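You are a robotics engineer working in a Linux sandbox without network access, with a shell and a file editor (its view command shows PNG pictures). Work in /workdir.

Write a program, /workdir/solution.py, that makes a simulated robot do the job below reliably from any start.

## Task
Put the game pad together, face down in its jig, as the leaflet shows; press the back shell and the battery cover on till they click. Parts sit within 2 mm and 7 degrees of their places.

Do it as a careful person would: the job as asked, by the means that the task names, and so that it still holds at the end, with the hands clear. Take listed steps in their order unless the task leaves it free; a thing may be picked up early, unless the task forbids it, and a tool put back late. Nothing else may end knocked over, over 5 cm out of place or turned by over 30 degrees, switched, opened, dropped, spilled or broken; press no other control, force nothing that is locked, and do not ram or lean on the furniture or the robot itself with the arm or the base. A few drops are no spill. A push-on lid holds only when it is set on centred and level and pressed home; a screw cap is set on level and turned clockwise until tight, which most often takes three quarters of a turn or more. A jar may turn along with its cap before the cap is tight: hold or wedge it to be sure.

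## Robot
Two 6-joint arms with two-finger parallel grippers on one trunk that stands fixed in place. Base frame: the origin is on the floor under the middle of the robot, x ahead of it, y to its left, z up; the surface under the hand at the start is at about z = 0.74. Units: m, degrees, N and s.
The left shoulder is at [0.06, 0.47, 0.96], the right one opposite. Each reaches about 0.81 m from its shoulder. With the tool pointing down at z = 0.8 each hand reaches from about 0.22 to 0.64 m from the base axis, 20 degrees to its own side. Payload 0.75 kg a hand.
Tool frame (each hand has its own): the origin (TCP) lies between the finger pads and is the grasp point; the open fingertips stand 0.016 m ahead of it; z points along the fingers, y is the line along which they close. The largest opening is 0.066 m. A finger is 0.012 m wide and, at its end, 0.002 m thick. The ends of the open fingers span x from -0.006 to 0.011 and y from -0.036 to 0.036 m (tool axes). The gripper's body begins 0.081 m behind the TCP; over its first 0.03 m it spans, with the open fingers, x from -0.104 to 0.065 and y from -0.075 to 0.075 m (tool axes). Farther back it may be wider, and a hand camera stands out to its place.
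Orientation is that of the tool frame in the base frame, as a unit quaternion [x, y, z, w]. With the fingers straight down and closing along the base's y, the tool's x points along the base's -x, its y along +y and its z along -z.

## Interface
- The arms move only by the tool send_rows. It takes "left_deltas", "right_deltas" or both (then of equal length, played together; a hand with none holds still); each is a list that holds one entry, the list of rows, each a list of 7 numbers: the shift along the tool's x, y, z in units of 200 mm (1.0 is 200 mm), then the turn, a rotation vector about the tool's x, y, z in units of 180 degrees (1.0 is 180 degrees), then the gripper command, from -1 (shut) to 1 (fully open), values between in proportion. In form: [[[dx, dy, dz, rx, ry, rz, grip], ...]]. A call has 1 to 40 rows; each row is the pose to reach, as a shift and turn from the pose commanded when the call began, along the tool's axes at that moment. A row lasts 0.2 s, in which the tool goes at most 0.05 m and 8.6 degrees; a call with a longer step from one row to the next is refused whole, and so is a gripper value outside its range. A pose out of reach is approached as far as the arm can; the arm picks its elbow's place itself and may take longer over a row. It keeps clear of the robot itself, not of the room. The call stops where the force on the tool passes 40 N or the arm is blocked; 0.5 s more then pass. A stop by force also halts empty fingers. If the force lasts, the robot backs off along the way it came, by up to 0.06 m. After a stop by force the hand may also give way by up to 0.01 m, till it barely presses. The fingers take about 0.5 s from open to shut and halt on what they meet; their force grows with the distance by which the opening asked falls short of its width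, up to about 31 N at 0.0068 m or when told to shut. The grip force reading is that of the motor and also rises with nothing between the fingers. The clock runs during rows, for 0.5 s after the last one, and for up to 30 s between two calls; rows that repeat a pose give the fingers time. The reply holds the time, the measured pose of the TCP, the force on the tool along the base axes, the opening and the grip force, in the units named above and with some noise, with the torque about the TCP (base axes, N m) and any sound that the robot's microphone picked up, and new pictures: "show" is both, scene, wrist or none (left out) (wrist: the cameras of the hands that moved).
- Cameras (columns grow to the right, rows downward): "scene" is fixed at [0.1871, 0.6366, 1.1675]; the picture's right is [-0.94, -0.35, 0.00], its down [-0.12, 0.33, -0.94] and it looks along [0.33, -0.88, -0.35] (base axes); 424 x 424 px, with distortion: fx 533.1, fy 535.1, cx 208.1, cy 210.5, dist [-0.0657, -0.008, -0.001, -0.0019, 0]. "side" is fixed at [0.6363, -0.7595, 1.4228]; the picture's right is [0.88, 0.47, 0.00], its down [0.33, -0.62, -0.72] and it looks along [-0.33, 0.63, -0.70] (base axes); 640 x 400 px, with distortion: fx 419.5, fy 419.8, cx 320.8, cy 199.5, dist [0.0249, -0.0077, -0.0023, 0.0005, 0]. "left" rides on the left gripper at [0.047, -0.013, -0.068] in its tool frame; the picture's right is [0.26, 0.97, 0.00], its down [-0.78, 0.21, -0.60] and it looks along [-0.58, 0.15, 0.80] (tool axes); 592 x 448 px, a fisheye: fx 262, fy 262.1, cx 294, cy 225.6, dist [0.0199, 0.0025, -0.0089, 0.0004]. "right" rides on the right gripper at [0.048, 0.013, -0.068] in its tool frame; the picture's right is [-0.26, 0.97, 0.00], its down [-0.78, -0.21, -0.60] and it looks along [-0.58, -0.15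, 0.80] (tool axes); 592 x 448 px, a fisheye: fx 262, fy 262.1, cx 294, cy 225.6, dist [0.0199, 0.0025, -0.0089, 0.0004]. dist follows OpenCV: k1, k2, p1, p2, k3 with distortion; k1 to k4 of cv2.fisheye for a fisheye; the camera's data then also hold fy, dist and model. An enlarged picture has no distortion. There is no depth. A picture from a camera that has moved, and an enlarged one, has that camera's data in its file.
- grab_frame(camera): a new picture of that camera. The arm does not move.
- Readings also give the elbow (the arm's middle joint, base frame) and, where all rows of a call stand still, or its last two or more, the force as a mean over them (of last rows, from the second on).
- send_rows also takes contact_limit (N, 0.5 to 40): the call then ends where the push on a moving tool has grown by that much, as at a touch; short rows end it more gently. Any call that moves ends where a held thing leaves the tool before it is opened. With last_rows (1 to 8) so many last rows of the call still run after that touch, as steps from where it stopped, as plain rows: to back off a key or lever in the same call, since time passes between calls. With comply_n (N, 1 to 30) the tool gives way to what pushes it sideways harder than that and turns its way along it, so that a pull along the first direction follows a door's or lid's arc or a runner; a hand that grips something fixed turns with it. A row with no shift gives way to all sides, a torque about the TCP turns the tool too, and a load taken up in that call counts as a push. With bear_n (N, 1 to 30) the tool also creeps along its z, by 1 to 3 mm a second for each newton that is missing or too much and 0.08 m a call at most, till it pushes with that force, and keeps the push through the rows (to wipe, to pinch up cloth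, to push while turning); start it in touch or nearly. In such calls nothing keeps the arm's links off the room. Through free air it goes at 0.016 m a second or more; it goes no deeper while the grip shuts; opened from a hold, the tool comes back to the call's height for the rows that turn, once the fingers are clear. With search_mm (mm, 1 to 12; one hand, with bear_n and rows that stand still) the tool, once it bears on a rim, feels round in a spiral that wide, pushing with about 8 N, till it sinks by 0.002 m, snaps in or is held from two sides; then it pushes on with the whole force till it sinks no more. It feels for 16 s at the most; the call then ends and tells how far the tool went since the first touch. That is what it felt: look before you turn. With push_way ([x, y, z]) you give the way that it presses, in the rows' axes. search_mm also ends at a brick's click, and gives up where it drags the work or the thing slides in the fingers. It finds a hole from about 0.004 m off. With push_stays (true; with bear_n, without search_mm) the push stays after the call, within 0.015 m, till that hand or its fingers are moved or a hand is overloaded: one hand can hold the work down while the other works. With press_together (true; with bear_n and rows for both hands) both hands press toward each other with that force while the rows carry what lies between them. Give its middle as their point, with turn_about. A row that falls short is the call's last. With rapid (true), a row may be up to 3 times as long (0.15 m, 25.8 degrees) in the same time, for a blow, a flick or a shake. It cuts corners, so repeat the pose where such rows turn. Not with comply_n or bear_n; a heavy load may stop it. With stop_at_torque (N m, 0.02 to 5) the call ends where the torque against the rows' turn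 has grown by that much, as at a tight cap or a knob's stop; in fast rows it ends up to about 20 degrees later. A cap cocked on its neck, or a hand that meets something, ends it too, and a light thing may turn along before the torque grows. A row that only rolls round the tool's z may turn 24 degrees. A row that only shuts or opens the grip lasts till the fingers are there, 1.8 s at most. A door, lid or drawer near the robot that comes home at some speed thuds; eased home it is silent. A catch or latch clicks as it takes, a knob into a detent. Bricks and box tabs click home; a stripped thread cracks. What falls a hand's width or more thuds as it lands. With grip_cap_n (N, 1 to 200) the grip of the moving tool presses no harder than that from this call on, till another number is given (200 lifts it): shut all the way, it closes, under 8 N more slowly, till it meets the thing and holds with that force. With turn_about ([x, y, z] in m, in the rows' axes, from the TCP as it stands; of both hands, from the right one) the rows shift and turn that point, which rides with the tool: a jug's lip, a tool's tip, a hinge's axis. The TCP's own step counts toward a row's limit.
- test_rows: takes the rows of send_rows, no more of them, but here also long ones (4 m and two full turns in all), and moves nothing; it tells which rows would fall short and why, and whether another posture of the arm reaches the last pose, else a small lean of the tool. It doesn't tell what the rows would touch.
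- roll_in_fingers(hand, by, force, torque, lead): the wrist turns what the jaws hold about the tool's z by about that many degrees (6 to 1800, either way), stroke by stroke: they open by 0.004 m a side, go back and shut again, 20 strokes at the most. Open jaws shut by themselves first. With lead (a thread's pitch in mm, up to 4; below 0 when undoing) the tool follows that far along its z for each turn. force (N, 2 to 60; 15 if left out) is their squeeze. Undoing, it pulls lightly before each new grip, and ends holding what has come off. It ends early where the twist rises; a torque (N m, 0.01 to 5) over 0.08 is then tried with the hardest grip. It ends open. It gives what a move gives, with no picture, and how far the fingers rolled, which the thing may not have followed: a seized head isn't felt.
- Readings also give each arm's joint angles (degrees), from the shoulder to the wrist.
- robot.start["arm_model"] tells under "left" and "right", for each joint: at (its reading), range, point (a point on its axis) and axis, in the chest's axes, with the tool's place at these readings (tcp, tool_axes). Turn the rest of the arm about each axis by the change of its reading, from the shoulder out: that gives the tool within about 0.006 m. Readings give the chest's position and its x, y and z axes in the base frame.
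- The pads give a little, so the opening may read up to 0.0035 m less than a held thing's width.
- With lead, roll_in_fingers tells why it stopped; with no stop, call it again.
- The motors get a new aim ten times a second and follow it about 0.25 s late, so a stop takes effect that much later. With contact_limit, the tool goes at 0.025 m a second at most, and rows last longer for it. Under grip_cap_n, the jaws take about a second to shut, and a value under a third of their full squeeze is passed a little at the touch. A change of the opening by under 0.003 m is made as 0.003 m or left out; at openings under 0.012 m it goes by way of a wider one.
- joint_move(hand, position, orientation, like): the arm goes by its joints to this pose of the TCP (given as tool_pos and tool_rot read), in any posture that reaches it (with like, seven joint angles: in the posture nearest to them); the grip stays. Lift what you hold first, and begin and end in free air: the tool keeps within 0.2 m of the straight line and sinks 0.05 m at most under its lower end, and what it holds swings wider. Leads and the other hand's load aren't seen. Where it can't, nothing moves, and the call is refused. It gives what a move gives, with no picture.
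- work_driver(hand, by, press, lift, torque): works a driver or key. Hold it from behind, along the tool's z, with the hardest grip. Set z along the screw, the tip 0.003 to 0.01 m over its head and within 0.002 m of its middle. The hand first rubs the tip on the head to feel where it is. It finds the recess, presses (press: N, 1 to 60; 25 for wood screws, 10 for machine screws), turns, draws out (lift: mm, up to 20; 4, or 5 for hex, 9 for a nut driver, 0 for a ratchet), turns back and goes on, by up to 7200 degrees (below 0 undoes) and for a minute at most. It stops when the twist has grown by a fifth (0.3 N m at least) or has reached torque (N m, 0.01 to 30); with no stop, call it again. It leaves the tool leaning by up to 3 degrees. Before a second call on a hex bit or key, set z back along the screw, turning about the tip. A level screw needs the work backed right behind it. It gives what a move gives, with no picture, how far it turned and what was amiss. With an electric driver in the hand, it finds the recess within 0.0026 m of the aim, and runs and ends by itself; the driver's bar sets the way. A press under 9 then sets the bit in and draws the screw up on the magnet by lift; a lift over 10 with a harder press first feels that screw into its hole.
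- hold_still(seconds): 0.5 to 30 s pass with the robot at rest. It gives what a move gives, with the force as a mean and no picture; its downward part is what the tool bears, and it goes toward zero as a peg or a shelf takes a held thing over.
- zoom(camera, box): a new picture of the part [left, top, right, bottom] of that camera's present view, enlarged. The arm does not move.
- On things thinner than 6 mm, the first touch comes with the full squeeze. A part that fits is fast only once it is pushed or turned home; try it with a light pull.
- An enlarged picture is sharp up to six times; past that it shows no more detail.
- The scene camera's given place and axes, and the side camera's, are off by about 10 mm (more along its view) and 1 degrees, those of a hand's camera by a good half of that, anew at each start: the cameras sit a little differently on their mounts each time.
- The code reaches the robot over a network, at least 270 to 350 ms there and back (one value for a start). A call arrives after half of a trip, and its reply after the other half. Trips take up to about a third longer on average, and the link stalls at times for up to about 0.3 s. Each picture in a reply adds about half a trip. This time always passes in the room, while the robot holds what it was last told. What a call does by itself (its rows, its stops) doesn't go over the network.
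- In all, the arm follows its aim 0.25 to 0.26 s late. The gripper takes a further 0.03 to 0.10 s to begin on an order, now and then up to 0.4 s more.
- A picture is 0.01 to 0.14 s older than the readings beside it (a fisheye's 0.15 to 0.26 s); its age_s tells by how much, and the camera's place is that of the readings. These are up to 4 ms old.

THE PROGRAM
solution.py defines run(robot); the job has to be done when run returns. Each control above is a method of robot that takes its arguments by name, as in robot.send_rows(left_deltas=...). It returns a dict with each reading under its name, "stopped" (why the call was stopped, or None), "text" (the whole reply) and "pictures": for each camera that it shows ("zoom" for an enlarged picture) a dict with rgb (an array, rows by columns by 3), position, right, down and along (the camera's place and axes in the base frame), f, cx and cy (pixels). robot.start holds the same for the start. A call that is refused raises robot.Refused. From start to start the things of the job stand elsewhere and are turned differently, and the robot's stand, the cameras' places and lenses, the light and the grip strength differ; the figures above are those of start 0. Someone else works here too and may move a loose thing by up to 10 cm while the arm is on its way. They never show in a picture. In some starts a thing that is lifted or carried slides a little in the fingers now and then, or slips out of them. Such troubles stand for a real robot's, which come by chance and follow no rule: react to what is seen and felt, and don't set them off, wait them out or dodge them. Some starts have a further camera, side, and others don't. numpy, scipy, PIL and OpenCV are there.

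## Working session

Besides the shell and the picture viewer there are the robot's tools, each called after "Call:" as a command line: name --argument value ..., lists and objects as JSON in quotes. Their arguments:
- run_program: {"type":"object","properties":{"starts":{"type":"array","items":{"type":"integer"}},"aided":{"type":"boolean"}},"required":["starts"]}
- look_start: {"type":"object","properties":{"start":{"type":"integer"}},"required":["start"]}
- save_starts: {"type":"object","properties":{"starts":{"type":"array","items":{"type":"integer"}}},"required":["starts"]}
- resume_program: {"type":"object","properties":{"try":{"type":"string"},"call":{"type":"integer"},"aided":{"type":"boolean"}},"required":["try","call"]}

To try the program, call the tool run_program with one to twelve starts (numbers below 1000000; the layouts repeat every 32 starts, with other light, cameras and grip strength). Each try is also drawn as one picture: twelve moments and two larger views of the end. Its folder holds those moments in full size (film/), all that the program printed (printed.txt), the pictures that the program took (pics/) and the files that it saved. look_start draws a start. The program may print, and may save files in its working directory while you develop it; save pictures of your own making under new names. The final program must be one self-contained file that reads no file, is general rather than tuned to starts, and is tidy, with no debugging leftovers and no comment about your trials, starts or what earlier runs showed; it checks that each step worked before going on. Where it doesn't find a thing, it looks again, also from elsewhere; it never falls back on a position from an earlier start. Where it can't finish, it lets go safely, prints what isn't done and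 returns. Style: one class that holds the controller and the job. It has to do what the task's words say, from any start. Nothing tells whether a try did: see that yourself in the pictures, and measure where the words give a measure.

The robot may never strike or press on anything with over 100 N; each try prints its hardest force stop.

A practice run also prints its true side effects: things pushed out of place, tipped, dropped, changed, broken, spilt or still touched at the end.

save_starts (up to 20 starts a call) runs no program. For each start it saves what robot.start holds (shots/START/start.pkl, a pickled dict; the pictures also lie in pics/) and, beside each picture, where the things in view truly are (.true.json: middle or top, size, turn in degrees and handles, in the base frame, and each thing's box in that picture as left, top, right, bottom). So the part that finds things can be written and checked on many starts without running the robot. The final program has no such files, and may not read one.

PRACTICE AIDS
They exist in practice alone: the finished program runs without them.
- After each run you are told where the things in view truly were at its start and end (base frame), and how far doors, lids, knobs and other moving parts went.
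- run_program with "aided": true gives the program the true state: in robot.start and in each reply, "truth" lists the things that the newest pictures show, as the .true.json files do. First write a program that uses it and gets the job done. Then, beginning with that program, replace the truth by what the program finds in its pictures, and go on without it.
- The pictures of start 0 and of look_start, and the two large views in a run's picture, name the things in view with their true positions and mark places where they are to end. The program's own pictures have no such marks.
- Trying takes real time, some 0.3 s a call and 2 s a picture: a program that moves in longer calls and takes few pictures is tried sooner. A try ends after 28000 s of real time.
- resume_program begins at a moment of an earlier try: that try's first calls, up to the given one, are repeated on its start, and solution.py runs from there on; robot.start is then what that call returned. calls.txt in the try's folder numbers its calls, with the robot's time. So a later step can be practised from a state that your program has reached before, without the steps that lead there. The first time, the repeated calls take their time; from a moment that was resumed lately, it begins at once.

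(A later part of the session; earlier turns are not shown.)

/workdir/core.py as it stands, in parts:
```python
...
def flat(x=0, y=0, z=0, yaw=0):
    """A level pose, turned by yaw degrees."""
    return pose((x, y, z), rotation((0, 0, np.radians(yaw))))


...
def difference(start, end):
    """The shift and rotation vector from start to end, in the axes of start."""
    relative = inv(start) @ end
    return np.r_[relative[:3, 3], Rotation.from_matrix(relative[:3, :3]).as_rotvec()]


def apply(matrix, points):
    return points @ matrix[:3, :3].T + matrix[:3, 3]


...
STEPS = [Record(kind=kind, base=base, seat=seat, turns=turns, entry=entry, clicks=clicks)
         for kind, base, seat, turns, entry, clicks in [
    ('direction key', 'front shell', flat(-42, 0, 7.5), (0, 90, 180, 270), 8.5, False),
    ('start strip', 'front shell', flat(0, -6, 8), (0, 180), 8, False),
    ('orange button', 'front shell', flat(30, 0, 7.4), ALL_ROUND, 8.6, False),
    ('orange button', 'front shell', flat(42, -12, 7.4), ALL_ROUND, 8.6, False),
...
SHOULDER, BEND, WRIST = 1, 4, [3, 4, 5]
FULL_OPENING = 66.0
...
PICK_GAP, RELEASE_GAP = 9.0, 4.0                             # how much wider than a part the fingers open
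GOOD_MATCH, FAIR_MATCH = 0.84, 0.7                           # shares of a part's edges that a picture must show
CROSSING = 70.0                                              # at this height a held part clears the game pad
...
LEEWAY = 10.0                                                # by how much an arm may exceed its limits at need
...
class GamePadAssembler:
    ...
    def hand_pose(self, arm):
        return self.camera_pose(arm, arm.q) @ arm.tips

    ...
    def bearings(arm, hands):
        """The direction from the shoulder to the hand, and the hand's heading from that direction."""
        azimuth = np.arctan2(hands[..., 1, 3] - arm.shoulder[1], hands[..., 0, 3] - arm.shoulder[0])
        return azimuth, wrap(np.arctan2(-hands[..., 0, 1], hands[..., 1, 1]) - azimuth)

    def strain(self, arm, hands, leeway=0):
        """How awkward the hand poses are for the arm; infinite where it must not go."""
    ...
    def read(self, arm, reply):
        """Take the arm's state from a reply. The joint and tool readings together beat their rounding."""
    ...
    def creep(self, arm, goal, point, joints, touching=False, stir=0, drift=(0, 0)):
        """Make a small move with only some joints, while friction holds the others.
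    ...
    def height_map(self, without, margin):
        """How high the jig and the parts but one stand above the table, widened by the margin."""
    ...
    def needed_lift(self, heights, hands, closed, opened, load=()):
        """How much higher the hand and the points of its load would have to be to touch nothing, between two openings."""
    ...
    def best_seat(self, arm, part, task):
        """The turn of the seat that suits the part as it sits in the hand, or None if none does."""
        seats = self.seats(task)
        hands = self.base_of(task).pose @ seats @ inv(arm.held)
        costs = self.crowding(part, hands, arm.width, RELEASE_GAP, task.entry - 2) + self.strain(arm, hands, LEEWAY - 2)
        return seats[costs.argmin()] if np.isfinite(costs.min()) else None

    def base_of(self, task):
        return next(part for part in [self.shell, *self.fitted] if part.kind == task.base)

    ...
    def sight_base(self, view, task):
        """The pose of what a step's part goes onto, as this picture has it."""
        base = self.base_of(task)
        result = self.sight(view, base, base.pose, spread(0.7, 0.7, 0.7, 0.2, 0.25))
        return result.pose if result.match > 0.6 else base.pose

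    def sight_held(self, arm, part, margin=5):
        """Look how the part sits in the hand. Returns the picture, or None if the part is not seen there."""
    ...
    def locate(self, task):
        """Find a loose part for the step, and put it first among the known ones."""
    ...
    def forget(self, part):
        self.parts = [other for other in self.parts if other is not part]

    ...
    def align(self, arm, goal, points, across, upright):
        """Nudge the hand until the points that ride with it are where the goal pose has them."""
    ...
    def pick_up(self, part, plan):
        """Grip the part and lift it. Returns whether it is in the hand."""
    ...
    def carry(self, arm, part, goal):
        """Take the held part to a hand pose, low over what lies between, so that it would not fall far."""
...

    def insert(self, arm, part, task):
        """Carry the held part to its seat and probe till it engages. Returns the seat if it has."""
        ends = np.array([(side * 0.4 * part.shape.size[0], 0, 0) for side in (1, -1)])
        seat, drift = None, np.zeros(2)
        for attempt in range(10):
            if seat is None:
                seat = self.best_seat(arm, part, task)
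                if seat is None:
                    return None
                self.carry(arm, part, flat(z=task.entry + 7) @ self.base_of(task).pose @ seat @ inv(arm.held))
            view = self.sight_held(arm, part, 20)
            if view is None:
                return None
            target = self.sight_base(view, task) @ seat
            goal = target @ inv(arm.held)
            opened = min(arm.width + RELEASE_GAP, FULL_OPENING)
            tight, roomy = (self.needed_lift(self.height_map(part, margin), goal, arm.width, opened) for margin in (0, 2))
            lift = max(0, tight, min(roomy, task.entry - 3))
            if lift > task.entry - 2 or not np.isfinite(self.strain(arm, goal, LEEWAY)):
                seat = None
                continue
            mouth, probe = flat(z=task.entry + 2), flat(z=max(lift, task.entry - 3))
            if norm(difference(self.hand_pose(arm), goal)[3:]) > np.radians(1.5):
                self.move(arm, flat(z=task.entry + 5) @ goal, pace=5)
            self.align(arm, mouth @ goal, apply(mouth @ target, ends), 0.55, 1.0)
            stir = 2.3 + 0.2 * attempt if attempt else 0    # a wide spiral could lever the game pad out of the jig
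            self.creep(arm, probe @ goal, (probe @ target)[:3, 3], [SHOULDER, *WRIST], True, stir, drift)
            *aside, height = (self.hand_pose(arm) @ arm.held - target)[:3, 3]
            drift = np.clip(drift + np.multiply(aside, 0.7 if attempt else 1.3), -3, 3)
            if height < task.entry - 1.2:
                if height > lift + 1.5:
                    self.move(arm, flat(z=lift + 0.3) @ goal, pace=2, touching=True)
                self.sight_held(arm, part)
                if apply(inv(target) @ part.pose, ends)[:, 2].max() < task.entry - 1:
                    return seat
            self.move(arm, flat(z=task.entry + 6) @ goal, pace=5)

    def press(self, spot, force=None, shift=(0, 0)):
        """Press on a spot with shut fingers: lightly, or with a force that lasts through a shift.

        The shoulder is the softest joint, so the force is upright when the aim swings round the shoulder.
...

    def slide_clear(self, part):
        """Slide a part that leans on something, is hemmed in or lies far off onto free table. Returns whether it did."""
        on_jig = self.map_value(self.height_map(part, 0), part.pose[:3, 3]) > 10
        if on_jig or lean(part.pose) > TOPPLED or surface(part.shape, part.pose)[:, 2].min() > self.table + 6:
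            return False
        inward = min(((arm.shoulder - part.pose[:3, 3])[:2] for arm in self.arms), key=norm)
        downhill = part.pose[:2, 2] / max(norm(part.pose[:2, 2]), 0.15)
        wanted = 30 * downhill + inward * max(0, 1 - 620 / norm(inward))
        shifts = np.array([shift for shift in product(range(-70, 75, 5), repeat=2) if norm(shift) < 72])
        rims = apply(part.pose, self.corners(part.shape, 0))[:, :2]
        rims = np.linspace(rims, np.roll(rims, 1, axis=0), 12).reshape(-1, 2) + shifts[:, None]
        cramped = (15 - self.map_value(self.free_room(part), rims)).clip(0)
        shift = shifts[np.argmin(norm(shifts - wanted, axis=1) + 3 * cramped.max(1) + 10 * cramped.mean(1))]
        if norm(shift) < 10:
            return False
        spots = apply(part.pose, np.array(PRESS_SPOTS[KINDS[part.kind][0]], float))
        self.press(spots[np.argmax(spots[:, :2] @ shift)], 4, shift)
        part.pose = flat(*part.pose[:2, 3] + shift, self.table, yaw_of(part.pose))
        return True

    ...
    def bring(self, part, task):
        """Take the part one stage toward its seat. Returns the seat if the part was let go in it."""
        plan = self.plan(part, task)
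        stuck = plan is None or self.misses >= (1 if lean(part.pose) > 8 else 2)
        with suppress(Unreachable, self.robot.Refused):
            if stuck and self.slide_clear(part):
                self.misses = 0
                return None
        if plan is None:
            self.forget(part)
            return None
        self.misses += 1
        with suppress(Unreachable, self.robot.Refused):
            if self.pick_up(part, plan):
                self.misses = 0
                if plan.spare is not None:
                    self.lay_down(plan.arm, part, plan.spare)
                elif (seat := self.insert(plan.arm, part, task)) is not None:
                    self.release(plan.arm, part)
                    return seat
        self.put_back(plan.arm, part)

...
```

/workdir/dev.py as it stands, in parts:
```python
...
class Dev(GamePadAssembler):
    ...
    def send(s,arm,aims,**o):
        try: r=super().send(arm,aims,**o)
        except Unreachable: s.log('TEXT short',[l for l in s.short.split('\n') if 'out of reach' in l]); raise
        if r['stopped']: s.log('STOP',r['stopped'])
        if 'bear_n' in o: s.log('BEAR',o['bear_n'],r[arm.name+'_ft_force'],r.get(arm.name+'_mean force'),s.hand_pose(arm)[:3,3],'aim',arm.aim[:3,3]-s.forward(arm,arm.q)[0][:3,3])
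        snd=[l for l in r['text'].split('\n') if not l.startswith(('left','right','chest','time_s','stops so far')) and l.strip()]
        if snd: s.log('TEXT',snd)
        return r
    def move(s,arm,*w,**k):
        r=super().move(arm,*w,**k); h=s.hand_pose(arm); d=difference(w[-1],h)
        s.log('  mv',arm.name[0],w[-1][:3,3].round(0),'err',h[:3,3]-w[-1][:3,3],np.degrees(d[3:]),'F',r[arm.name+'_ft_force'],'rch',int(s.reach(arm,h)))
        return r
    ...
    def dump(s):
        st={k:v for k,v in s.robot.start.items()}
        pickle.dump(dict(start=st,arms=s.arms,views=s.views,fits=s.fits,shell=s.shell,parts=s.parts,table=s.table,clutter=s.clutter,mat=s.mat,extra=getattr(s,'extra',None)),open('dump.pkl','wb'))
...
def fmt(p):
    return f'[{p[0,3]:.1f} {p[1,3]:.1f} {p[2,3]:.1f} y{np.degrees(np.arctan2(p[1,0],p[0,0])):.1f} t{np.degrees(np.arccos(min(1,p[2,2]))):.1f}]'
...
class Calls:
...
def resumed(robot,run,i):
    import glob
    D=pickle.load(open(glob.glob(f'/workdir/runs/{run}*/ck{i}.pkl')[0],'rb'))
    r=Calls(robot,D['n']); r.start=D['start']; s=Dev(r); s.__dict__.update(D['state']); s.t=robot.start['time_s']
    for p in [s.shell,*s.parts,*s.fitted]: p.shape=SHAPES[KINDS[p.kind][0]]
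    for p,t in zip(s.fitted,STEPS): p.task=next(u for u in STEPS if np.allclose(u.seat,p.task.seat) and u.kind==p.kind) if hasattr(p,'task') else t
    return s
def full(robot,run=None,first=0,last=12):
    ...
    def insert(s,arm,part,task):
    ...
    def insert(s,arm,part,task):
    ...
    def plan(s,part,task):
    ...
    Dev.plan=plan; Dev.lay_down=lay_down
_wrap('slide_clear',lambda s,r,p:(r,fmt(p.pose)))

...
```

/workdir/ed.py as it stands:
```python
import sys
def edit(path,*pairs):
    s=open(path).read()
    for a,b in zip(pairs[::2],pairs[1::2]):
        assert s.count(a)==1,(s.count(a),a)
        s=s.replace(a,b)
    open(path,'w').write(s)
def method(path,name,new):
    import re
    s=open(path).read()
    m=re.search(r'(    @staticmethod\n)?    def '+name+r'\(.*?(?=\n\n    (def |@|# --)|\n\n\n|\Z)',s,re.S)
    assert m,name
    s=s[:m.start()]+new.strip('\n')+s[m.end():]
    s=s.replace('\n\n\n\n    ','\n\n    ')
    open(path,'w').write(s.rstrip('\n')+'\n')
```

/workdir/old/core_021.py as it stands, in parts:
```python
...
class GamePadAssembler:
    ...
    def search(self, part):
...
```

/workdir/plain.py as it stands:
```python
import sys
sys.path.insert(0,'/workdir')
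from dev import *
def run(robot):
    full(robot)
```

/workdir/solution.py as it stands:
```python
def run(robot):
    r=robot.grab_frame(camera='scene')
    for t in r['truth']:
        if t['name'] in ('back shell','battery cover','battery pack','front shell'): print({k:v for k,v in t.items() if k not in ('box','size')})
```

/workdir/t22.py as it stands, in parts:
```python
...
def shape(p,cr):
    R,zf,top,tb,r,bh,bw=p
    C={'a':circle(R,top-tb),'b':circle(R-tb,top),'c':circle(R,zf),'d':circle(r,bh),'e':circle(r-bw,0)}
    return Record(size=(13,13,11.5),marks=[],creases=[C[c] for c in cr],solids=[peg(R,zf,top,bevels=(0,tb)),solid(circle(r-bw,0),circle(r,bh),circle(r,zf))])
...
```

Call:
resume_program --try "080_start615" --call 352 --aided true

```text
start 615: the program ran to its end; ended at 812 s after 1 calls; force stops 0; side effects: pad cover is still touched; picture: runs/083_start615/film.png
truly, at the start (base frame, m): orange pad button middle [0.505, 0.112, 0.746], turned 178.0 degrees; cream pad button middle [0.333, -0.236, 0.746], turned 41.0 degrees; cream pad button middle [0.391, -0.04, 0.746], turned -168.0 degrees; orange pad button middle [0.603, -0.141, 0.746], turned -92.0 degrees; direction key middle [0.398, 0.035, 0.746], turned -11.0 degrees; start key strip middle [0.334, -0.078, 0.745], turned 116.0 degrees; contact rubber middle [0.371, 0.192, 0.756], turned -92.0 degrees; contact rubber middle [0.368, 0.116, 0.756], turned -92.0 degrees; pad circuit board middle [0.43, 0.152, 0.758], turned -92.0 degrees; battery pack middle [0.57, -0.021, 0.744], turned 65.0 degrees; back shell middle [0.403, -0.306, 0.749], turned -13.0 degrees; battery cover middle [0.527, -0.188, 0.746], turned 88.0 degrees; ribbed rest middle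 [0.4, 0.153, 0.747], turned -92.0 degrees; front shell middle [0.475, -0.05, 0.759], turned -90.0 degrees; yellow lead middle [0.372, 0.431, 0.743]; yellow plug middle [0.484, 0.397, 0.746], turned -90.0 degrees
truly, at the end (base frame, m): back shell middle [0.474, -0.05, 0.771], turned 90.0 degrees; battery cover middle [0.474, -0.051, 0.788], turned 90.0 degrees; front shell middle [0.475, -0.05, 0.762], turned -90.0 degrees; ribbed rest middle [0.4, 0.153, 0.747], turned -92.0 degrees; yellow lead middle [0.372, 0.431, 0.743]; leaflet middle [0.734, -0.05, 0.873], turned -90.0 degrees; yellow plug middle [0.484, 0.397, 0.746], turned -90.0 degrees; yellow plug middle [0.49, 0.463, 0.746], turned -90.0 degrees; red plug middle [0.485, 0.537, 0.746], turned -90.0 degrees; test monitor middle [0.615, 0.515, 0.847], turned -90.0 degrees; swab tube middle [0.455, -0.431, 0.783], turned -85.0 degrees; contact spray can middle [0.535, -0.43, 0.792], turned -105.0 degrees; alcohol bottle middle [0.375, -0.432, 0.783], turned -80.0 degrees; polish bottle middle [0.3, -0.432, 0.776], turned -95.0 degrees
{'name': 'back shell', 'centre': [0.474, -0.05, 0.772], 'yaw': 90.0, 'tilt': 4, 'foot_top_z': [0.758, 0.785]}
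{'name': 'battery cover', 'centre': [0.474, -0.051, 0.788], 'yaw': 90.0, 'tilt': 1, 'foot_top_z': [0.781, 0.794]}
{'name': 'front shell', 'centre': [0.475, -0.05, 0.763], 'yaw': -90.0, 'tilt': 4, 'foot_top_z': [0.749, 0.776]}
```

```bash
cd /workdir && cat > exp29.py <<'E'
import sys
sys.path.insert(0,'/workdir')
from dev import *
def run(robot):
    s=resumed(robot,'080_start615',11); task=STEPS[11]
    part=s.locate(task); plan=s.plan(part,task); arm=plan.arm
    assert s.pick_up(part,plan)
    ends=np.array([(side*20,0,0) for side in (1,-1)])
    for x,y,yaw in [(530,-190,87),(470,-220,87),(400,-100,110),(400,20,120),(480,-300,70),(560,-120,110)]:
        target=flat(x,y,s.table,yaw); goal=target@inv(arm.held)
        s.carry(arm,part,flat(z=7)@goal)
        az=s.bearings(arm,goal)[0]; R=np.array([[np.cos(az),np.sin(az)],[-np.sin(az),np.cos(az)]])
        for mode in ('old','new','new'):
            s.sight_held(arm,part); goal=target@inv(arm.held)
            def e():
                d=(s.hand_pose(arm)@arm.held-target)[:3,3]; return np.r_[R@d[:2],d[2]]
            mouth,probe=flat(z=2),flat(z=-2.8)
            s.align(arm,mouth@goal,apply(mouth@target,ends),0.55,1.0)
            s.creep(arm,probe@goal,(probe@target)[:3,3],[SHOULDER,*WRIST],True)
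            first=e()
            if mode=='old':
                s.move(arm,flat(z=6)@goal,pace=5); s.align(arm,mouth@goal,apply(mouth@target,ends),0.55,1.0)
            out=[]
            for rep in range(1 if mode=='old' else 2):
                trace=[]; send=s.send
                def spy(arm,aims,**o):
                    r=send(arm,aims,**o); trace.append(e()); return r
                s.send=spy
                s.creep(arm,probe@goal,(probe@target)[:3,3],[SHOULDER,*WRIST],True,2.5,(0,0)); del s.send
                t=np.array(trace); out.append(f'mean {t[1:-1].mean(0).round(1)} ptp {np.ptp(t[1:-1],axis=0).round(1)} end {t[-1].round(1)}')
            print(x,y,mode,'first',first.round(1),*out)
            s.move(arm,flat(z=6)@goal,pace=5)
    s.dump()
E
cp exp29.py solution.py
```

```text
(no output)
```

Call:
resume_program --try "080_start615" --call 339

```text
start 615: the program ran to its end; ended at 1482 s after 396 calls; force stops 0; side effects: pad cover is still touched; picture: runs/084_start615/film.png
truly, at the start (base frame, m): orange pad button middle [0.505, 0.112, 0.746], turned 178.0 degrees; cream pad button middle [0.333, -0.236, 0.746], turned 41.0 degrees; cream pad button middle [0.391, -0.04, 0.746], turned -168.0 degrees; orange pad button middle [0.603, -0.141, 0.746], turned -92.0 degrees; direction key middle [0.398, 0.035, 0.746], turned -11.0 degrees; start key strip middle [0.334, -0.078, 0.745], turned 116.0 degrees; contact rubber middle [0.371, 0.192, 0.756], turned -92.0 degrees; contact rubber middle [0.368, 0.116, 0.756], turned -92.0 degrees; pad circuit board middle [0.43, 0.152, 0.758], turned -92.0 degrees; battery pack middle [0.57, -0.021, 0.744], turned 65.0 degrees; back shell middle [0.403, -0.306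, 0.749], turned -13.0 degrees; battery cover middle [0.527, -0.188, 0.746], turned 88.0 degrees; ribbed rest middle [0.4, 0.153, 0.747], turned -92.0 degrees; front shell middle [0.475, -0.05, 0.759], turned -90.0 degrees; yellow lead middle [0.372, 0.431, 0.743]; yellow plug middle [0.484, 0.397, 0.746], turned -90.0 degrees
truly, at the end (base frame, m): battery pack middle [0.475, -0.05, 0.778], turned 90.0 degrees; back shell middle [0.475, -0.05, 0.768], turned 90.0 degrees; battery cover middle [0.558, -0.114, 0.749], turned 111.0 degrees; front shell middle [0.475, -0.05, 0.759], turned -90.0 degrees; leaflet middle [0.734, -0.05, 0.873], turned -90.0 degrees; yellow lead middle [0.372, 0.431, 0.743]; yellow plug middle [0.484, 0.397, 0.746], turned -90.0 degrees; ribbed rest middle [0.4, 0.153, 0.747], turned -92.0 degrees; yellow plug middle [0.49, 0.463, 0.746], turned -90.0 degrees; contact spray can middle [0.535, -0.43, 0.792], turned -105.0 degrees; swab tube middle [0.455, -0.431, 0.783], turned -85.0 degrees; red plug middle [0.485, 0.537, 0.746], turned -90.0 degrees; alcohol bottle middle [0.375, -0.432, 0.783], turned -80.0 degrees; test monitor middle [0.615, 0.515, 0.847], turned -90.0 degrees; polish bottle middle [0.3, -0.432, 0.776], turned -95.0 degrees
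530 -190 old first [2.1 0.  0.4] mean [ 2.6 -0.1 -0.7] ptp [3.4 0.6 1.1] end [ 2.4 -0.6 -1.1]
530 -190 new first [ 1.2 -0.2  0.2] mean [ 3.1  0.2 -0.3] ptp [3.5 0.9 0.5] end [ 3.3 -0.1 -0.5] mean [ 2.8  0.  -1.2] ptp [3.7 0.9 0.8] end [ 3.2  0.1 -1.4]
530 -190 new first [ 1.  -0.1  0.3] mean [ 2.5  0.3 -0.4] ptp [3.  1.1 0.4] end [ 3.  -0.7 -0.6] mean [ 2.7 -0.4 -1.1] ptp [2.9 0.5 0.7] end [ 3.2 -0.5 -1.2]
470 -220 old first [1.3 0.1 0.1] mean [ 3.4 -0.2 -0.2] ptp [4.3 0.8 0.3] end [ 4.1 -0.3 -0.1]
470 -220 new first [ 1.9 -0.7  0.7] mean [ 3.2 -1.   0. ] ptp [2.6 1.1 0.2] end [ 3.5 -1.2  0.1] mean [ 3.2 -1.  -0.1] ptp [1.7 0.9 0.2] end [ 3.5 -1.4 -0.1]
470 -220 new first [ 2.2 -0.6  0.1] mean [ 3.2 -0.8 -0.1] ptp [2.5 0.5 0.3] end [ 3.  -0.6 -0.2] mean [ 3.2 -0.6 -0.1] ptp [2.1 0.7 0.3] end [ 3.6 -0.8 -0.1]
400 -100 old first [ 1.4 -0.3 -0.4] mean [ 2.9 -0.8 -0.2] ptp [2.6 0.9 0.2] end [ 3.1 -0.7 -0.2]
400 -100 new first [ 0.9 -1.  -0.2] mean [ 2.8 -0.4 -0.3] ptp [2.9 1.1 0.3] end [ 3.1 -0.1 -0.2] mean [ 3.3  0.1 -0.3] ptp [2.  0.9 0.4] end [ 2.7 -0.1 -0.4]
400 -100 new first [ 1.7 -0.1  0. ] mean [ 2.7 -0.6 -0.2] ptp [2.3 0.5 0.2] end [ 2.9 -0.8 -0.3] mean [ 2.9 -0.3 -0.3] ptp [2.4 1.1 0.4] end [ 3.1 -0.8 -0.4]
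400 20 old first [ 2.  -0.2 -0.3] mean [ 3.1  0.1 -0.3] ptp [3.5 1.9 0.4] end [ 3.5 -1.  -0.1]
400 20 new first [ 1.5 -1.2 -0.2] mean [ 2.7 -0.7 -0.2] ptp [3.8 1.  0.2] end [ 3.2 -0.6 -0.1] mean [ 3.1 -0.8 -0.4] ptp [2.2 1.5 0.4] end [ 3.4 -1.2 -0.4]
400 20 new first [ 1.   0.2 -0.3] mean [ 3.2  0.2 -0.2] ptp [4.  2.4 0.5] end [ 2.6 -0.8 -0.1] mean [ 3.   0.1 -0.4] ptp [2.4 1.4 0.3] end [ 3.2  0.5 -0.4]
480 -300 old first [ 1.5 -0.4  0.6] mean [ 3.1 -0.1  0.1] ptp [2.9 1.7 0.2] end [ 3.8 -0.5  0.3]
480 -300 new first [2.2 0.2 0.7] mean [ 3.7 -0.2  0.1] ptp [2.3 0.6 0.5] end [ 4.  -0.7  0.4] mean [ 3.8 -0.2  0.1] ptp [1.8 0.7 0.5] end [ 4.  -0.2  0.5]
480 -300 new first [ 0.6 -0.7  0.5] mean [ 3.4 -0.6  0.2] ptp [1.9 0.6 0.1] end [ 3.7 -1.   0.3] mean [ 3.9 -0.5  0.2] ptp [2.1 1.1 0.2] end [ 3.9 -0.8  0.3]
560 -120 old first [1.1 0.1 0.4] mean [ 2.8 -0.2  0.1] ptp [3.1 1.  0.3] end [ 2.8 -0.2  0. ]
560 -120 new first [ 1.2 -0.6  0.3] mean [2.8 0.1 0.1] ptp [3.6 0.5 0.5] end [2.9 0.1 0.1] mean [ 3.  -0.1  0.1] ptp [3.3 0.8 0.3] end [ 2.9 -0.6  0.2]
560 -120 new first [0.6 0.2 0.3] mean [ 2.7 -0.3  0.1] ptp [2.4 0.8 0.3] end [2.9 0.1 0.2] mean [3.2 0.3 0.1] ptp [3.5 0.7 0.3] end [2.9 0.6 0.2]
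```

```bash
cd /workdir && cat > mine.py <<'E'
import glob,re,sys,numpy as np,collections
num=lambda t:np.array([float(x) for x in re.findall(r'-?\d+\.?\d*(?:e-?\d+)?',t)])
D=collections.defaultdict(list); F=collections.defaultdict(list); S=collections.defaultdict(lambda:[0,0,0,0])
for f in sorted(glob.glob('runs/0*/log.txt')):
    n=int(f[5:8])
    if n<int(sys.argv[1]) or n>int(sys.argv[2]) or n in (81,84): continue
    kind=None; az=0; lines=open(f).read().split('\n'); k=0
    for i,l in enumerate(lines):
        if '=====' in l: kind=l.split()[3]; k=0
        m=re.search(r'mv (.) \[(.*?)\]',l)
        if m: p=num(m[2]); sy=470 if m[1]=='l' else -470; az=np.arctan2(p[1]-sy,p[0]-60); arm=m[1]
        m=re.search(r'PROBE 4 \[(.*?)\] \[.*?\] (stir[\d.]+ \[(.*?)\])?',l)
        if m and kind:
            e=num(m[1]); R=np.array([[np.cos(az),np.sin(az)],[-np.sin(az),np.cos(az)]])
            if m[2]:
                S[kind][2]+=1
                if e[2]>1.8: D[kind].append([*(R@(e[:2]+num(m[3]))),e[2],np.hypot(p[0]-60,p[1]-sy)]); S[kind][3]+=1
            elif 'SET_GRIP' not in lines[i+1] and 'PRESS' not in ''.join(lines[i+1:i+4]):
                S[kind][0]+=1
                if e[2]>1.8: F[kind].append([*(R@e[:2]),e[2]]); S[kind][1]+=1
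np.set_printoptions(precision=2,suppress=True)
for k in S:
    print(k,'plain',S[k][:2],'stir',S[k][2:],'first',np.mean(F[k],0) if F[k] else '', np.std(F[k],0) if F[k] else '','stir',np.median(D[k],0) if D[k] else '',np.std(D[k],0) if D[k] else '')
E
python mine.py 50 80; grep -l "stir" runs/0*/log.txt | cut -c6-8 | uniq -c | tr '\n' ' '
```

```text
direction plain [99, 39] stir [51, 13] first [0.85 0.14 2.77] [0.58 0.4  0.64] stir [  3.65   0.55   2.91 656.23] [ 0.7   0.69  0.19 31.07]
start plain [105, 44] stir [45, 1] first [1.03 0.07 2.74] [0.6  0.44 0.56] stir [  3.11  -1.17   2.95 628.68] [0. 0. 0. 0.]
orange plain [192, 103] stir [113, 8] first [ 1.06 -0.    2.89] [0.77 0.37 0.67] stir [  2.07   0.17   2.76 569.12] [ 0.78  0.48  0.67 33.62]
cream plain [188, 143] stir [161, 16] first [ 1.08 -0.05  3.28] [0.81 0.42 0.76] stir [  1.96   0.29   2.76 579.94] [ 0.66  0.59  0.6  35.1 ]
rubber plain [282, 124] stir [95, 38] first [ 1.26 -0.15  2.93] [0.61 0.57 0.91] stir [  2.75  -1.9    4.52 591.15] [ 1.46  1.04  1.48 33.81]
board plain [152, 76] stir [34, 1] first [ 1.52 -0.38  3.57] [0.99 0.46 1.57] stir [  2.54   0.18   3.18 643.85] [0. 0. 0. 0.]
back plain [106, 24] stir [116, 46] first [ 1.57 -0.39  4.02] [1.02 0.51 2.06] stir [  2.11  -1.28   1.93 596.1 ] [0.35 0.61 0.25 0.67]
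battery plain [94, 61] stir [81, 13] first [ 1.39 -0.    3.53] [0.56 0.51 0.71] stir [  2.72  -0.07   2.56 597.68] [ 0.55  0.62  0.49 38.52]
cover plain [102, 77] stir [115, 32] first [1.17 0.05 2.9 ] [0.58 0.44 0.64] stir [  2.71  -0.64   2.63 589.02] [ 0.83  1.09  0.54 36.64]
     11 030       7 034      12 035       7 036      12 037       7 038       8 041       1 044      12 045       1 047       1 049       1 054      12 055      12 056      12 058       8 062      11 063      12 064       1 074       1 076       1 077      12 078       1 079      12 080       1 084 
```

```bash
cd /workdir && cp core.py old/core_080.py && cat > p81.py <<'E'
from ed import *
method('core.py','insert','''    def insert(self, arm, part, task):
        """Carry the held part to its seat and probe till it engages. Returns the seat if it has.

        A part that meets a rim stays on it and feels round: lifting it off could drag the game pad along.
        """
        ends = np.array([(side * 0.4 * part.shape.size[0], 0, 0) for side in (1, -1)])
        outward = (self.base_of(task).pose @ task.seat)[:2, 3] - arm.shoulder[:2]
        seat, drift = None, PRESS_DRIFT * outward / norm(outward)
        for attempt in range(12):
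            if seat is None:
                seat, aloft = self.best_seat(arm, part, task), True
                if seat is None:
                    return None
                self.carry(arm, part, flat(z=task.entry + 7) @ self.base_of(task).pose @ seat @ inv(arm.held))
            view = self.sight_held(arm, part, 20)
            if view is None:
                return None
            target = self.sight_base(view, task) @ seat
            goal = target @ inv(arm.held)
            opened = min(arm.width + RELEASE_GAP, FULL_OPENING)
            tight, roomy = (self.needed_lift(self.height_map(part, margin), goal, arm.width, opened) for margin in (0, 2))
            lift = max(0, tight, min(roomy, task.entry - 3))
            if lift > task.entry - 2 or not np.isfinite(self.strain(arm, goal, LEEWAY)):
                seat = None
                continue
            mouth, probe = flat(z=task.entry + 2), flat(z=max(lift, task.entry - 3))
            askew = norm(difference(self.hand_pose(arm), goal)[3:]) > np.radians(1.5 if aloft else 3)
            if askew:
                self.move(arm, flat(z=task.entry + 5) @ goal, pace=5)
            if askew or aloft:
                self.align(arm, mouth @ goal, apply(mouth @ target, ends), 0.55, 1.0)
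            stir = 2.2 + 0.15 * attempt if attempt else 0    # a wide spiral could lever the game pad out of the jig
            self.creep(arm, probe @ goal, (probe @ target)[:3, 3], [SHOULDER, *WRIST], True, stir, drift)
            *aside, height = (self.hand_pose(arm) @ arm.held - target)[:3, 3]
            if height < task.entry - 1.2:
                if height > lift + 1.5:
                    self.move(arm, flat(z=lift + 0.3) @ goal, pace=2, touching=True)
                self.sight_held(arm, part)
                if apply(inv(target) @ part.pose, ends)[:, 2].max() < task.entry - 1:
                    return seat
            elif stir:
                drift = np.clip(drift + np.multiply(aside, 0.7), -3, 3)
            aloft = attempt % 3 == 2
            if aloft:
                self.move(arm, flat(z=task.entry + 6) @ goal, pace=5)
''')
edit('core.py',"""GOOD_MATCH, FAIR_MATCH =""","""PRESS_DRIFT = 2.4                                            # how far a hand that presses down gives way outward
GOOD_MATCH, FAIR_MATCH =""",
"wanted = 30 * downhill + inward * max(0, 1 - 620 / norm(inward))","wanted = 30 * downhill + inward * max(0, 1 - (600 - 15 * self.misses) / norm(inward))",
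"""        if plan is None:
            self.forget(part)
            return None
        self.misses += 1
""","""        self.misses += 1
        if plan is None:
            self.forget(part)
            return None
""")
E
python p81.py && diff old/core_080.py core.py | head -80; grep -n "=====" runs/080_start603/log.txt | tail -2
```

```text
273a274
> PRESS_DRIFT = 2.4                                            # how far a hand that presses down gives way outward
1516c1517,1520
<         """Carry the held part to its seat and probe till it engages. Returns the seat if it has."""
---
>         """Carry the held part to its seat and probe till it engages. Returns the seat if it has.
> 
>         A part that meets a rim stays on it and feels round: lifting it off could drag the game pad along.
>         """
1518,1519c1522,1524
<         seat, drift = None, np.zeros(2)
<         for attempt in range(10):
---
>         outward = (self.base_of(task).pose @ task.seat)[:2, 3] - arm.shoulder[:2]
>         seat, drift = None, PRESS_DRIFT * outward / norm(outward)
>         for attempt in range(12):
1521c1526
<                 seat = self.best_seat(arm, part, task)
---
>                 seat, aloft = self.best_seat(arm, part, task), True
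1537c1542,1543
<             if norm(difference(self.hand_pose(arm), goal)[3:]) > np.radians(1.5):
---
>             askew = norm(difference(self.hand_pose(arm), goal)[3:]) > np.radians(1.5 if aloft else 3)
>             if askew:
1539,1540c1545,1547
<             self.align(arm, mouth @ goal, apply(mouth @ target, ends), 0.55, 1.0)
<             stir = 2.3 + 0.2 * attempt if attempt else 0    # a wide spiral could lever the game pad out of the jig
---
>             if askew or aloft:
>                 self.align(arm, mouth @ goal, apply(mouth @ target, ends), 0.55, 1.0)
>             stir = 2.2 + 0.15 * attempt if attempt else 0    # a wide spiral could lever the game pad out of the jig
1543d1549
<             drift = np.clip(drift + np.multiply(aside, 0.7 if attempt else 1.3), -3, 3)
1550c1556,1560
<             self.move(arm, flat(z=task.entry + 6) @ goal, pace=5)
---
>             elif stir:
>                 drift = np.clip(drift + np.multiply(aside, 0.7), -3, 3)
>             aloft = attempt % 3 == 2
>             if aloft:
>                 self.move(arm, flat(z=task.entry + 6) @ goal, pace=5)
1585c1595
<         wanted = 30 * downhill + inward * max(0, 1 - 620 / norm(inward))
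---
>         wanted = 30 * downhill + inward * max(0, 1 - (600 - 15 * self.misses) / norm(inward))
1632a1643
>         self.misses += 1
1636d1646
<         self.misses += 1
514: 637.9 ===== 8 board call 270
549: 693.5 ===== 9 back shell call 290
```

```bash
cd /workdir && cat > p82.py <<'E'
from ed import *
edit('core.py',"""    def slide_clear(self, part):
        \"\"\"Slide a part that leans on something, is hemmed in or lies far off onto free table. Returns whether it did.\"\"\"
""","""    def slide_clear(self, part, distance):
        \"\"\"Slide a part onto free table within that distance of a shoulder. Returns whether it did.\"\"\"
""",
"1 - (600 - 15 * self.misses) / norm(inward))","1 - distance / norm(inward))",
"if stuck and self.slide_clear(part):","if stuck and self.slide_clear(part, 620 if plan else 590 - 15 * self.misses):")
edit('dev.py',"lambda s,r,p:(r,fmt(p.pose)))","lambda s,r,p,*a:(r,fmt(p.pose)))")
E
python p82.py && sed -n '/def bring/,/def taken_seat/p' core.py && cat > solution.py <<'E'
import sys
sys.path.insert(0,'/workdir')
from dev import *
def run(robot):
    full(robot,'080_start603',9)
E
grep -n "" runs/080_start603/calls.txt | sed -n '288,302p'
```

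```text
    def bring(self, part, task):
        """Take the part one stage toward its seat. Returns the seat if the part was let go in it."""
        plan = self.plan(part, task)
        stuck = plan is None or self.misses >= (1 if lean(part.pose) > 8 else 2)
        with suppress(Unreachable, self.robot.Refused):
            if stuck and self.slide_clear(part, 620 if plan else 590 - 15 * self.misses):
                self.misses = 0
                return None
        self.misses += 1
        if plan is None:
            self.forget(part)
            return None
        with suppress(Unreachable, self.robot.Refused):
            if self.pick_up(part, plan):
                self.misses = 0
                if plan.spare is not None:
                    self.lay_down(plan.arm, part, plan.spare)
                elif (seat := self.insert(plan.arm, part, task)) is not None:
                    self.release(plan.arm, part)
                    return seat
        self.put_back(plan.arm, part)

    def taken_seat(self, part, task):
288:288 690.7 s send_rows
289:289 693.5 s send_rows
290:290 693.9 s zoom
291:291 701.7 s send_rows
292:292 708.6 s send_rows
293:293 709.0 s zoom
294:294 713.0 s send_rows
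295:295 713.5 s zoom
296:296 717.6 s send_rows
297:297 718.0 s zoom
298:298 725.2 s send_rows
299:299 725.8 s grab_frame
300:300 729.6 s send_rows
301:301 730.0 s zoom
302:302 743.1 s send_rows
```

Call:
resume_program --try "080_start603" --call 290

```text
start 603: the program ran to its end; ended at 1013 s after 118 calls; force stops 0; side effects: none; picture: runs/085_start603/film.png
truly, at the start (base frame, m): orange pad button middle [0.619, 0.107, 0.746], turned 65.0 degrees; cream pad button middle [0.446, 0.021, 0.746], turned -4.0 degrees; cream pad button middle [0.369, -0.144, 0.746], turned -55.0 degrees; orange pad button middle [0.605, -0.115, 0.746], turned 97.0 degrees; direction key middle [0.426, -0.063, 0.746], turned 175.0 degrees; start key strip middle [0.355, 0.126, 0.745], turned 67.0 degrees; contact rubber middle [0.464, 0.276, 0.756], turned -113.0 degrees; contact rubber middle [0.434, 0.206, 0.756], turned -113.0 degrees; pad circuit board middle [0.505, 0.217, 0.758], turned -113.0 degrees; battery pack middle [0.458, -0.156, 0.744], turned 41.0 degrees; back shell middle [0.577, -0.219, 0.749], turned -75.0 degrees; battery cover middle [0.622, -0.045, 0.746], turned 153.0 degrees; front shell middle [0.525, 0.0, 0.759], turned -90.0 degrees; polish bottle middle [0.35, -0.382, 0.776], turned -95.0 degrees; alcohol bottle middle [0.425, -0.382, 0.783], turned -80.0 degrees; ribbed rest middle [0.478, 0.229, 0.747], turned -113.0 degrees
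truly, at the end (base frame, m): orange pad button middle [0.525, -0.029, 0.753], turned 66.0 degrees; cream pad button middle [0.525, -0.053, 0.753], turned 13.0 degrees; cream pad button middle [0.537, -0.042, 0.753], turned -80.0 degrees; orange pad button middle [0.513, -0.042, 0.753], turned 148.0 degrees; direction key middle [0.525, 0.042, 0.753], turned 180.0 degrees; start key strip middle [0.519, 0.0, 0.753], turned 90.0 degrees; contact rubber middle [0.525, 0.042, 0.761], turned 0.0 degrees; contact rubber middle [0.525, -0.042, 0.761], turned -90.0 degrees; pad circuit board middle [0.525, 0.0, 0.766], turned -90.0 degrees; battery pack middle [0.525, 0.001, 0.778], turned 89.0 degrees; back shell middle [0.525, 0.0, 0.768], turned -90.0 degrees; battery cover middle [0.525, 0.0, 0.779], turned 90.0 degrees; polish bottle middle [0.35, -0.382, 0.776], turned -95.0 degrees; alcohol bottle middle [0.425, -0.382, 0.783], turned -80.0 degrees; swab tube middle [0.505, -0.381, 0.783], turned -85.0 degrees; yellow lead middle [0.422, 0.481, 0.743]
done 998.5
```

```bash
cd /workdir && grep -v "fit[0-9]" runs/085_start603/log.txt | cut -c1-150 | grep -v "  mv\|  cr" | head -80; cp plain.py solution.py
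```

```text
 693.9 ===== 9 back shell call 290
 693.9 INSTALL 9
 693.9 PLAN back shell [576.6 -217.8 741.0 y-74.2 t0.0] right c23.1 w58 l6 tilt30 off [12. -0.] 
 708.0 SEARCH_POSE True [577.3 -216.5 740.1 y105.8 t0.2] 0.95 731
 708.0 EXAMINE True [577.3 -216.5 740.2 y-74.2 t0.1]
 708.0 PLAN back shell [577.3 -216.5 740.2 y-74.2 t0.1] right c23.2 w58 l6 tilt30 off [12. -0.] 
 713.5 SEARCH_POSE False [579.5 -215.9 741.6 y-77.8 t0.9] 0.43 -108
 713.5 PICK_UP False
 713.5 PLAN back shell [577.3 -216.5 740.2 y-74.2 t0.1] right c23.2 w58 l6 tilt30 off [12. -0.] 
 718.7 SEARCH_POSE False [577.6 -216.5 741.1 y-74.6 t0.5] 0.36 -235
 718.7 EXAMINE False [577.3 -216.5 740.2 y-74.2 t0.1]
 726.6 UNKNOWN_PARTS back she[ 615 -169  741]1.3
 726.6 PLAN none back shell [615.0 -169.2 741.0 y-76.5 t0.0]
 731.1 SEARCH_POSE True [616.0 -169.3 739.9 y103.5 t0.1] 0.93 706
 731.1 EXAMINE True [616.0 -169.3 739.9 y-76.5 t0.0]
 731.1 PLAN none back shell [616.0 -169.3 739.9 y-76.5 t0.0]
 747.8 BEAR 4 [15.6, 7.1, 7.1] None [ 584.29 -236.92  756.32] aim [ 2.25 -0.64 23.4 ]
 753.5 PRESS right 4
 753.5 SLIDE_CLEAR True [566.0 -194.3 741.0 y-76.5 t0.0]
 753.5 PLAN back shell [566.0 -194.3 741.0 y-76.5 t0.0] right c15.5 w58 l6 tilt35 off [12. -0.] 
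 759.5 SEARCH_POSE True [576.8 -188.4 740.1 y-83.5 t0.2] 0.94 716
 759.5 EXAMINE True [576.8 -188.4 740.1 y-83.5 t0.2]
 759.5 PLAN back shell [576.8 -188.4 740.1 y-83.5 t0.2] right c13.5 w58 l6 tilt40 off [11. -0.] 
 777.3 SET_GRIP 0 -> 57.4 15.7
 779.6 HELD True 57.4 chg [ 0.11 -0.11  0.34 -0.04 -0.01  0.05] [191.8 51.5 13.6 y6.1 t0.3]
 779.6 PICK_UP True
 779.6 BEST_SEAT [0.0 0.0 19.0 y0.0 t0.0]
 787.7 HELD True 57.4 chg [ 0.29 -0.19  0.25  0.08  0.28  0.22] [-0.4 -0.6 29.8 y-0.2 t0.3]
 804.7 PROBE 4 [0.28 0.15 0.91] [ 0.18  0.34 -0.18] 
 806.6 HELD True 57.4 chg [-0.19  0.12 -0.22 -0.04 -0.11 -0.14] [-0.1 -0.6 19.8 y-0.2 t0.1]
 806.6 INSERT True
 816.3 RELEASE gap 8.0 tip 26.6 opening 66.1
 816.3 SEATING True [-0.19 -0.07  1.01  0.06 -0.14 -0.1 ]
 829.5 BEAR 22 [-1.7, -1.7, 24.6] [1.84, 1.42, 16.47] [527.69   6.81 776.82] aim [ 1.57  4.15 26.63]
 829.5 TEXT ['heard: snap']
 834.9 PRESS right 22
 834.9 SEATING True [-0.19  0.36 -0.27 -0.01 -0.05 -0.19]
 834.9 REVIEW []
 834.9 ===== 10 battery call 336
 834.9 INSTALL 10
 834.9 PLAN battery [459.1 -155.4 741.0 y42.0 t0.0] right c12.9 w41 l4.5 tilt40 off [-0. -4.] 
 844.0 EXAMINE True [458.1 -155.0 740.7 y41.3 t0.1]
 844.0 PLAN battery [458.1 -155.0 740.7 y41.3 t0.1] right c12.9 w41 l4.5 tilt40 off [-0. -4.] 
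 853.8 SET_GRIP 0 -> 39.9 16.0
 856.1 HELD True 39.9 chg [ 0.03  0.12  0.03 -0.44  0.4  -0.25] [156.8 -69.6 10.6 y131.0 t1.1]
 856.1 PICK_UP True
 856.1 BEST_SEAT [0.0 0.0 13.9 y180.0 t0.0]
 862.7 HELD True 39.9 chg [-0.06  0.05 -0.32 -0.57 -1.66 -0.13] [-0.2 -0.2 44.0 y-179.6 t1.6]
 876.0 PROBE 4 [-0.18 -0.18 -1.73] [ 0.01  0.04 -0.11] 
 878.0 PROBE 4 [-0.34 -0.53 -0.54] [0.14 0.06 0.18] 
 880.3 PROBE 4 [-0.03  0.38  0.44] [-0.06  0.04  0.23] 
 880.3 HELD True 39.9 chg [-0.43 -0.1   0.05  1.21  6.04  0.21] [0.0 -0.3 35.3 y178.8 t6.1]
 880.3 INSERT True
 886.6 RELEASE gap 14.0 tip 38.1 opening 55.1
 886.6 SEATING True [ 0.3  -0.51  0.12  2.8   1.03 -1.28]
 886.6 REVIEW []
 886.6 ===== 11 cover call 359
 886.6 INSTALL 11
 886.6 PLAN cover [621.5 -42.8 741.0 y-26.6 t0.0] right c31.9 w50 l5 tilt45 off [-0. -5.] spare [430.0 -40.0 741.0 y-90.0 t0.0]
 895.9 EXAMINE True [620.9 -42.4 740.0 y-26.1 t0.3]
 895.9 PLAN cover [620.9 -42.4 740.0 y-26.1 t0.3] right c32.2 w50 l5 tilt45 off [-0. -5.] spare [430.0 -40.0 741.0 y-90.0 t0.0]
 909.1 SET_GRIP 0 -> 50.2 9.8
 911.5 HELD True 50.2 chg [-0.76  0.03  0.41 -0.05  0.85 -0.04] [46.0 97.3 16.5 y63.6 t0.4]
 911.5 PICK_UP True
 920.3 HELD True 50.2 chg [ 0.25 -0.   -0.14 -0.09  0.03 -0.03] [41.2 -94.9 8.0 y-0.6 t0.3]
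 928.5 RELEASE gap 14.0 tip 5.5 opening 63.8
 928.5 LAY_DOWN
 928.5 PLAN cover [430.0 -40.0 741.0 y-90.0 t0.0] left c11.6 w34 l5 tilt40 off [4. 0.] 
 940.9 EXAMINE True [429.7 -38.4 740.5 y-90.0 t0.2]
 940.9 PLAN cover [429.7 -38.4 740.5 y-90.0 t0.2] left c11.5 w34 l5 tilt40 off [4. 0.] 
 953.9 SET_GRIP 0 -> 33.8 10.0
 956.2 HELD True 33.8 chg [-1.12 -0.    0.31 -0.38 -0.25 -0.09] [41.3 -95.3 16.2 y-0.4 t0.1]
 956.2 PICK_UP True
 956.2 BEST_SEAT [0.0 0.0 13.7 y0.0 t0.0]
 960.8 HELD True 33.8 chg [-0.07  0.01  0.28  0.03 -0.09 -0.01] [0.0 -0.5 44.0 y-0.3 t0.2]
 968.5 PROBE 4 [ 1.36 -0.72  2.85] [-0.11 -0.34 -0.02] 
 968.5 HELD True 33.8 chg [-0.05  0.01  0.06  0.02  0.14 -0.01] [1.0 1.2 37.2 y-0.2 t0.2]
 973.4 PROBE 4 [-0.4   0.38  0.71] [ 0.44  0.08 -0.28] stir2.35 [ 1.69 -1.7 ]
 975.3 HELD True 33.8 chg [-0.   -0.01 -0.29 -0.01 -0.3  -0.05] [0.5 0.7 34.7 y-0.3 t0.4]
 975.3 INSERT True
```

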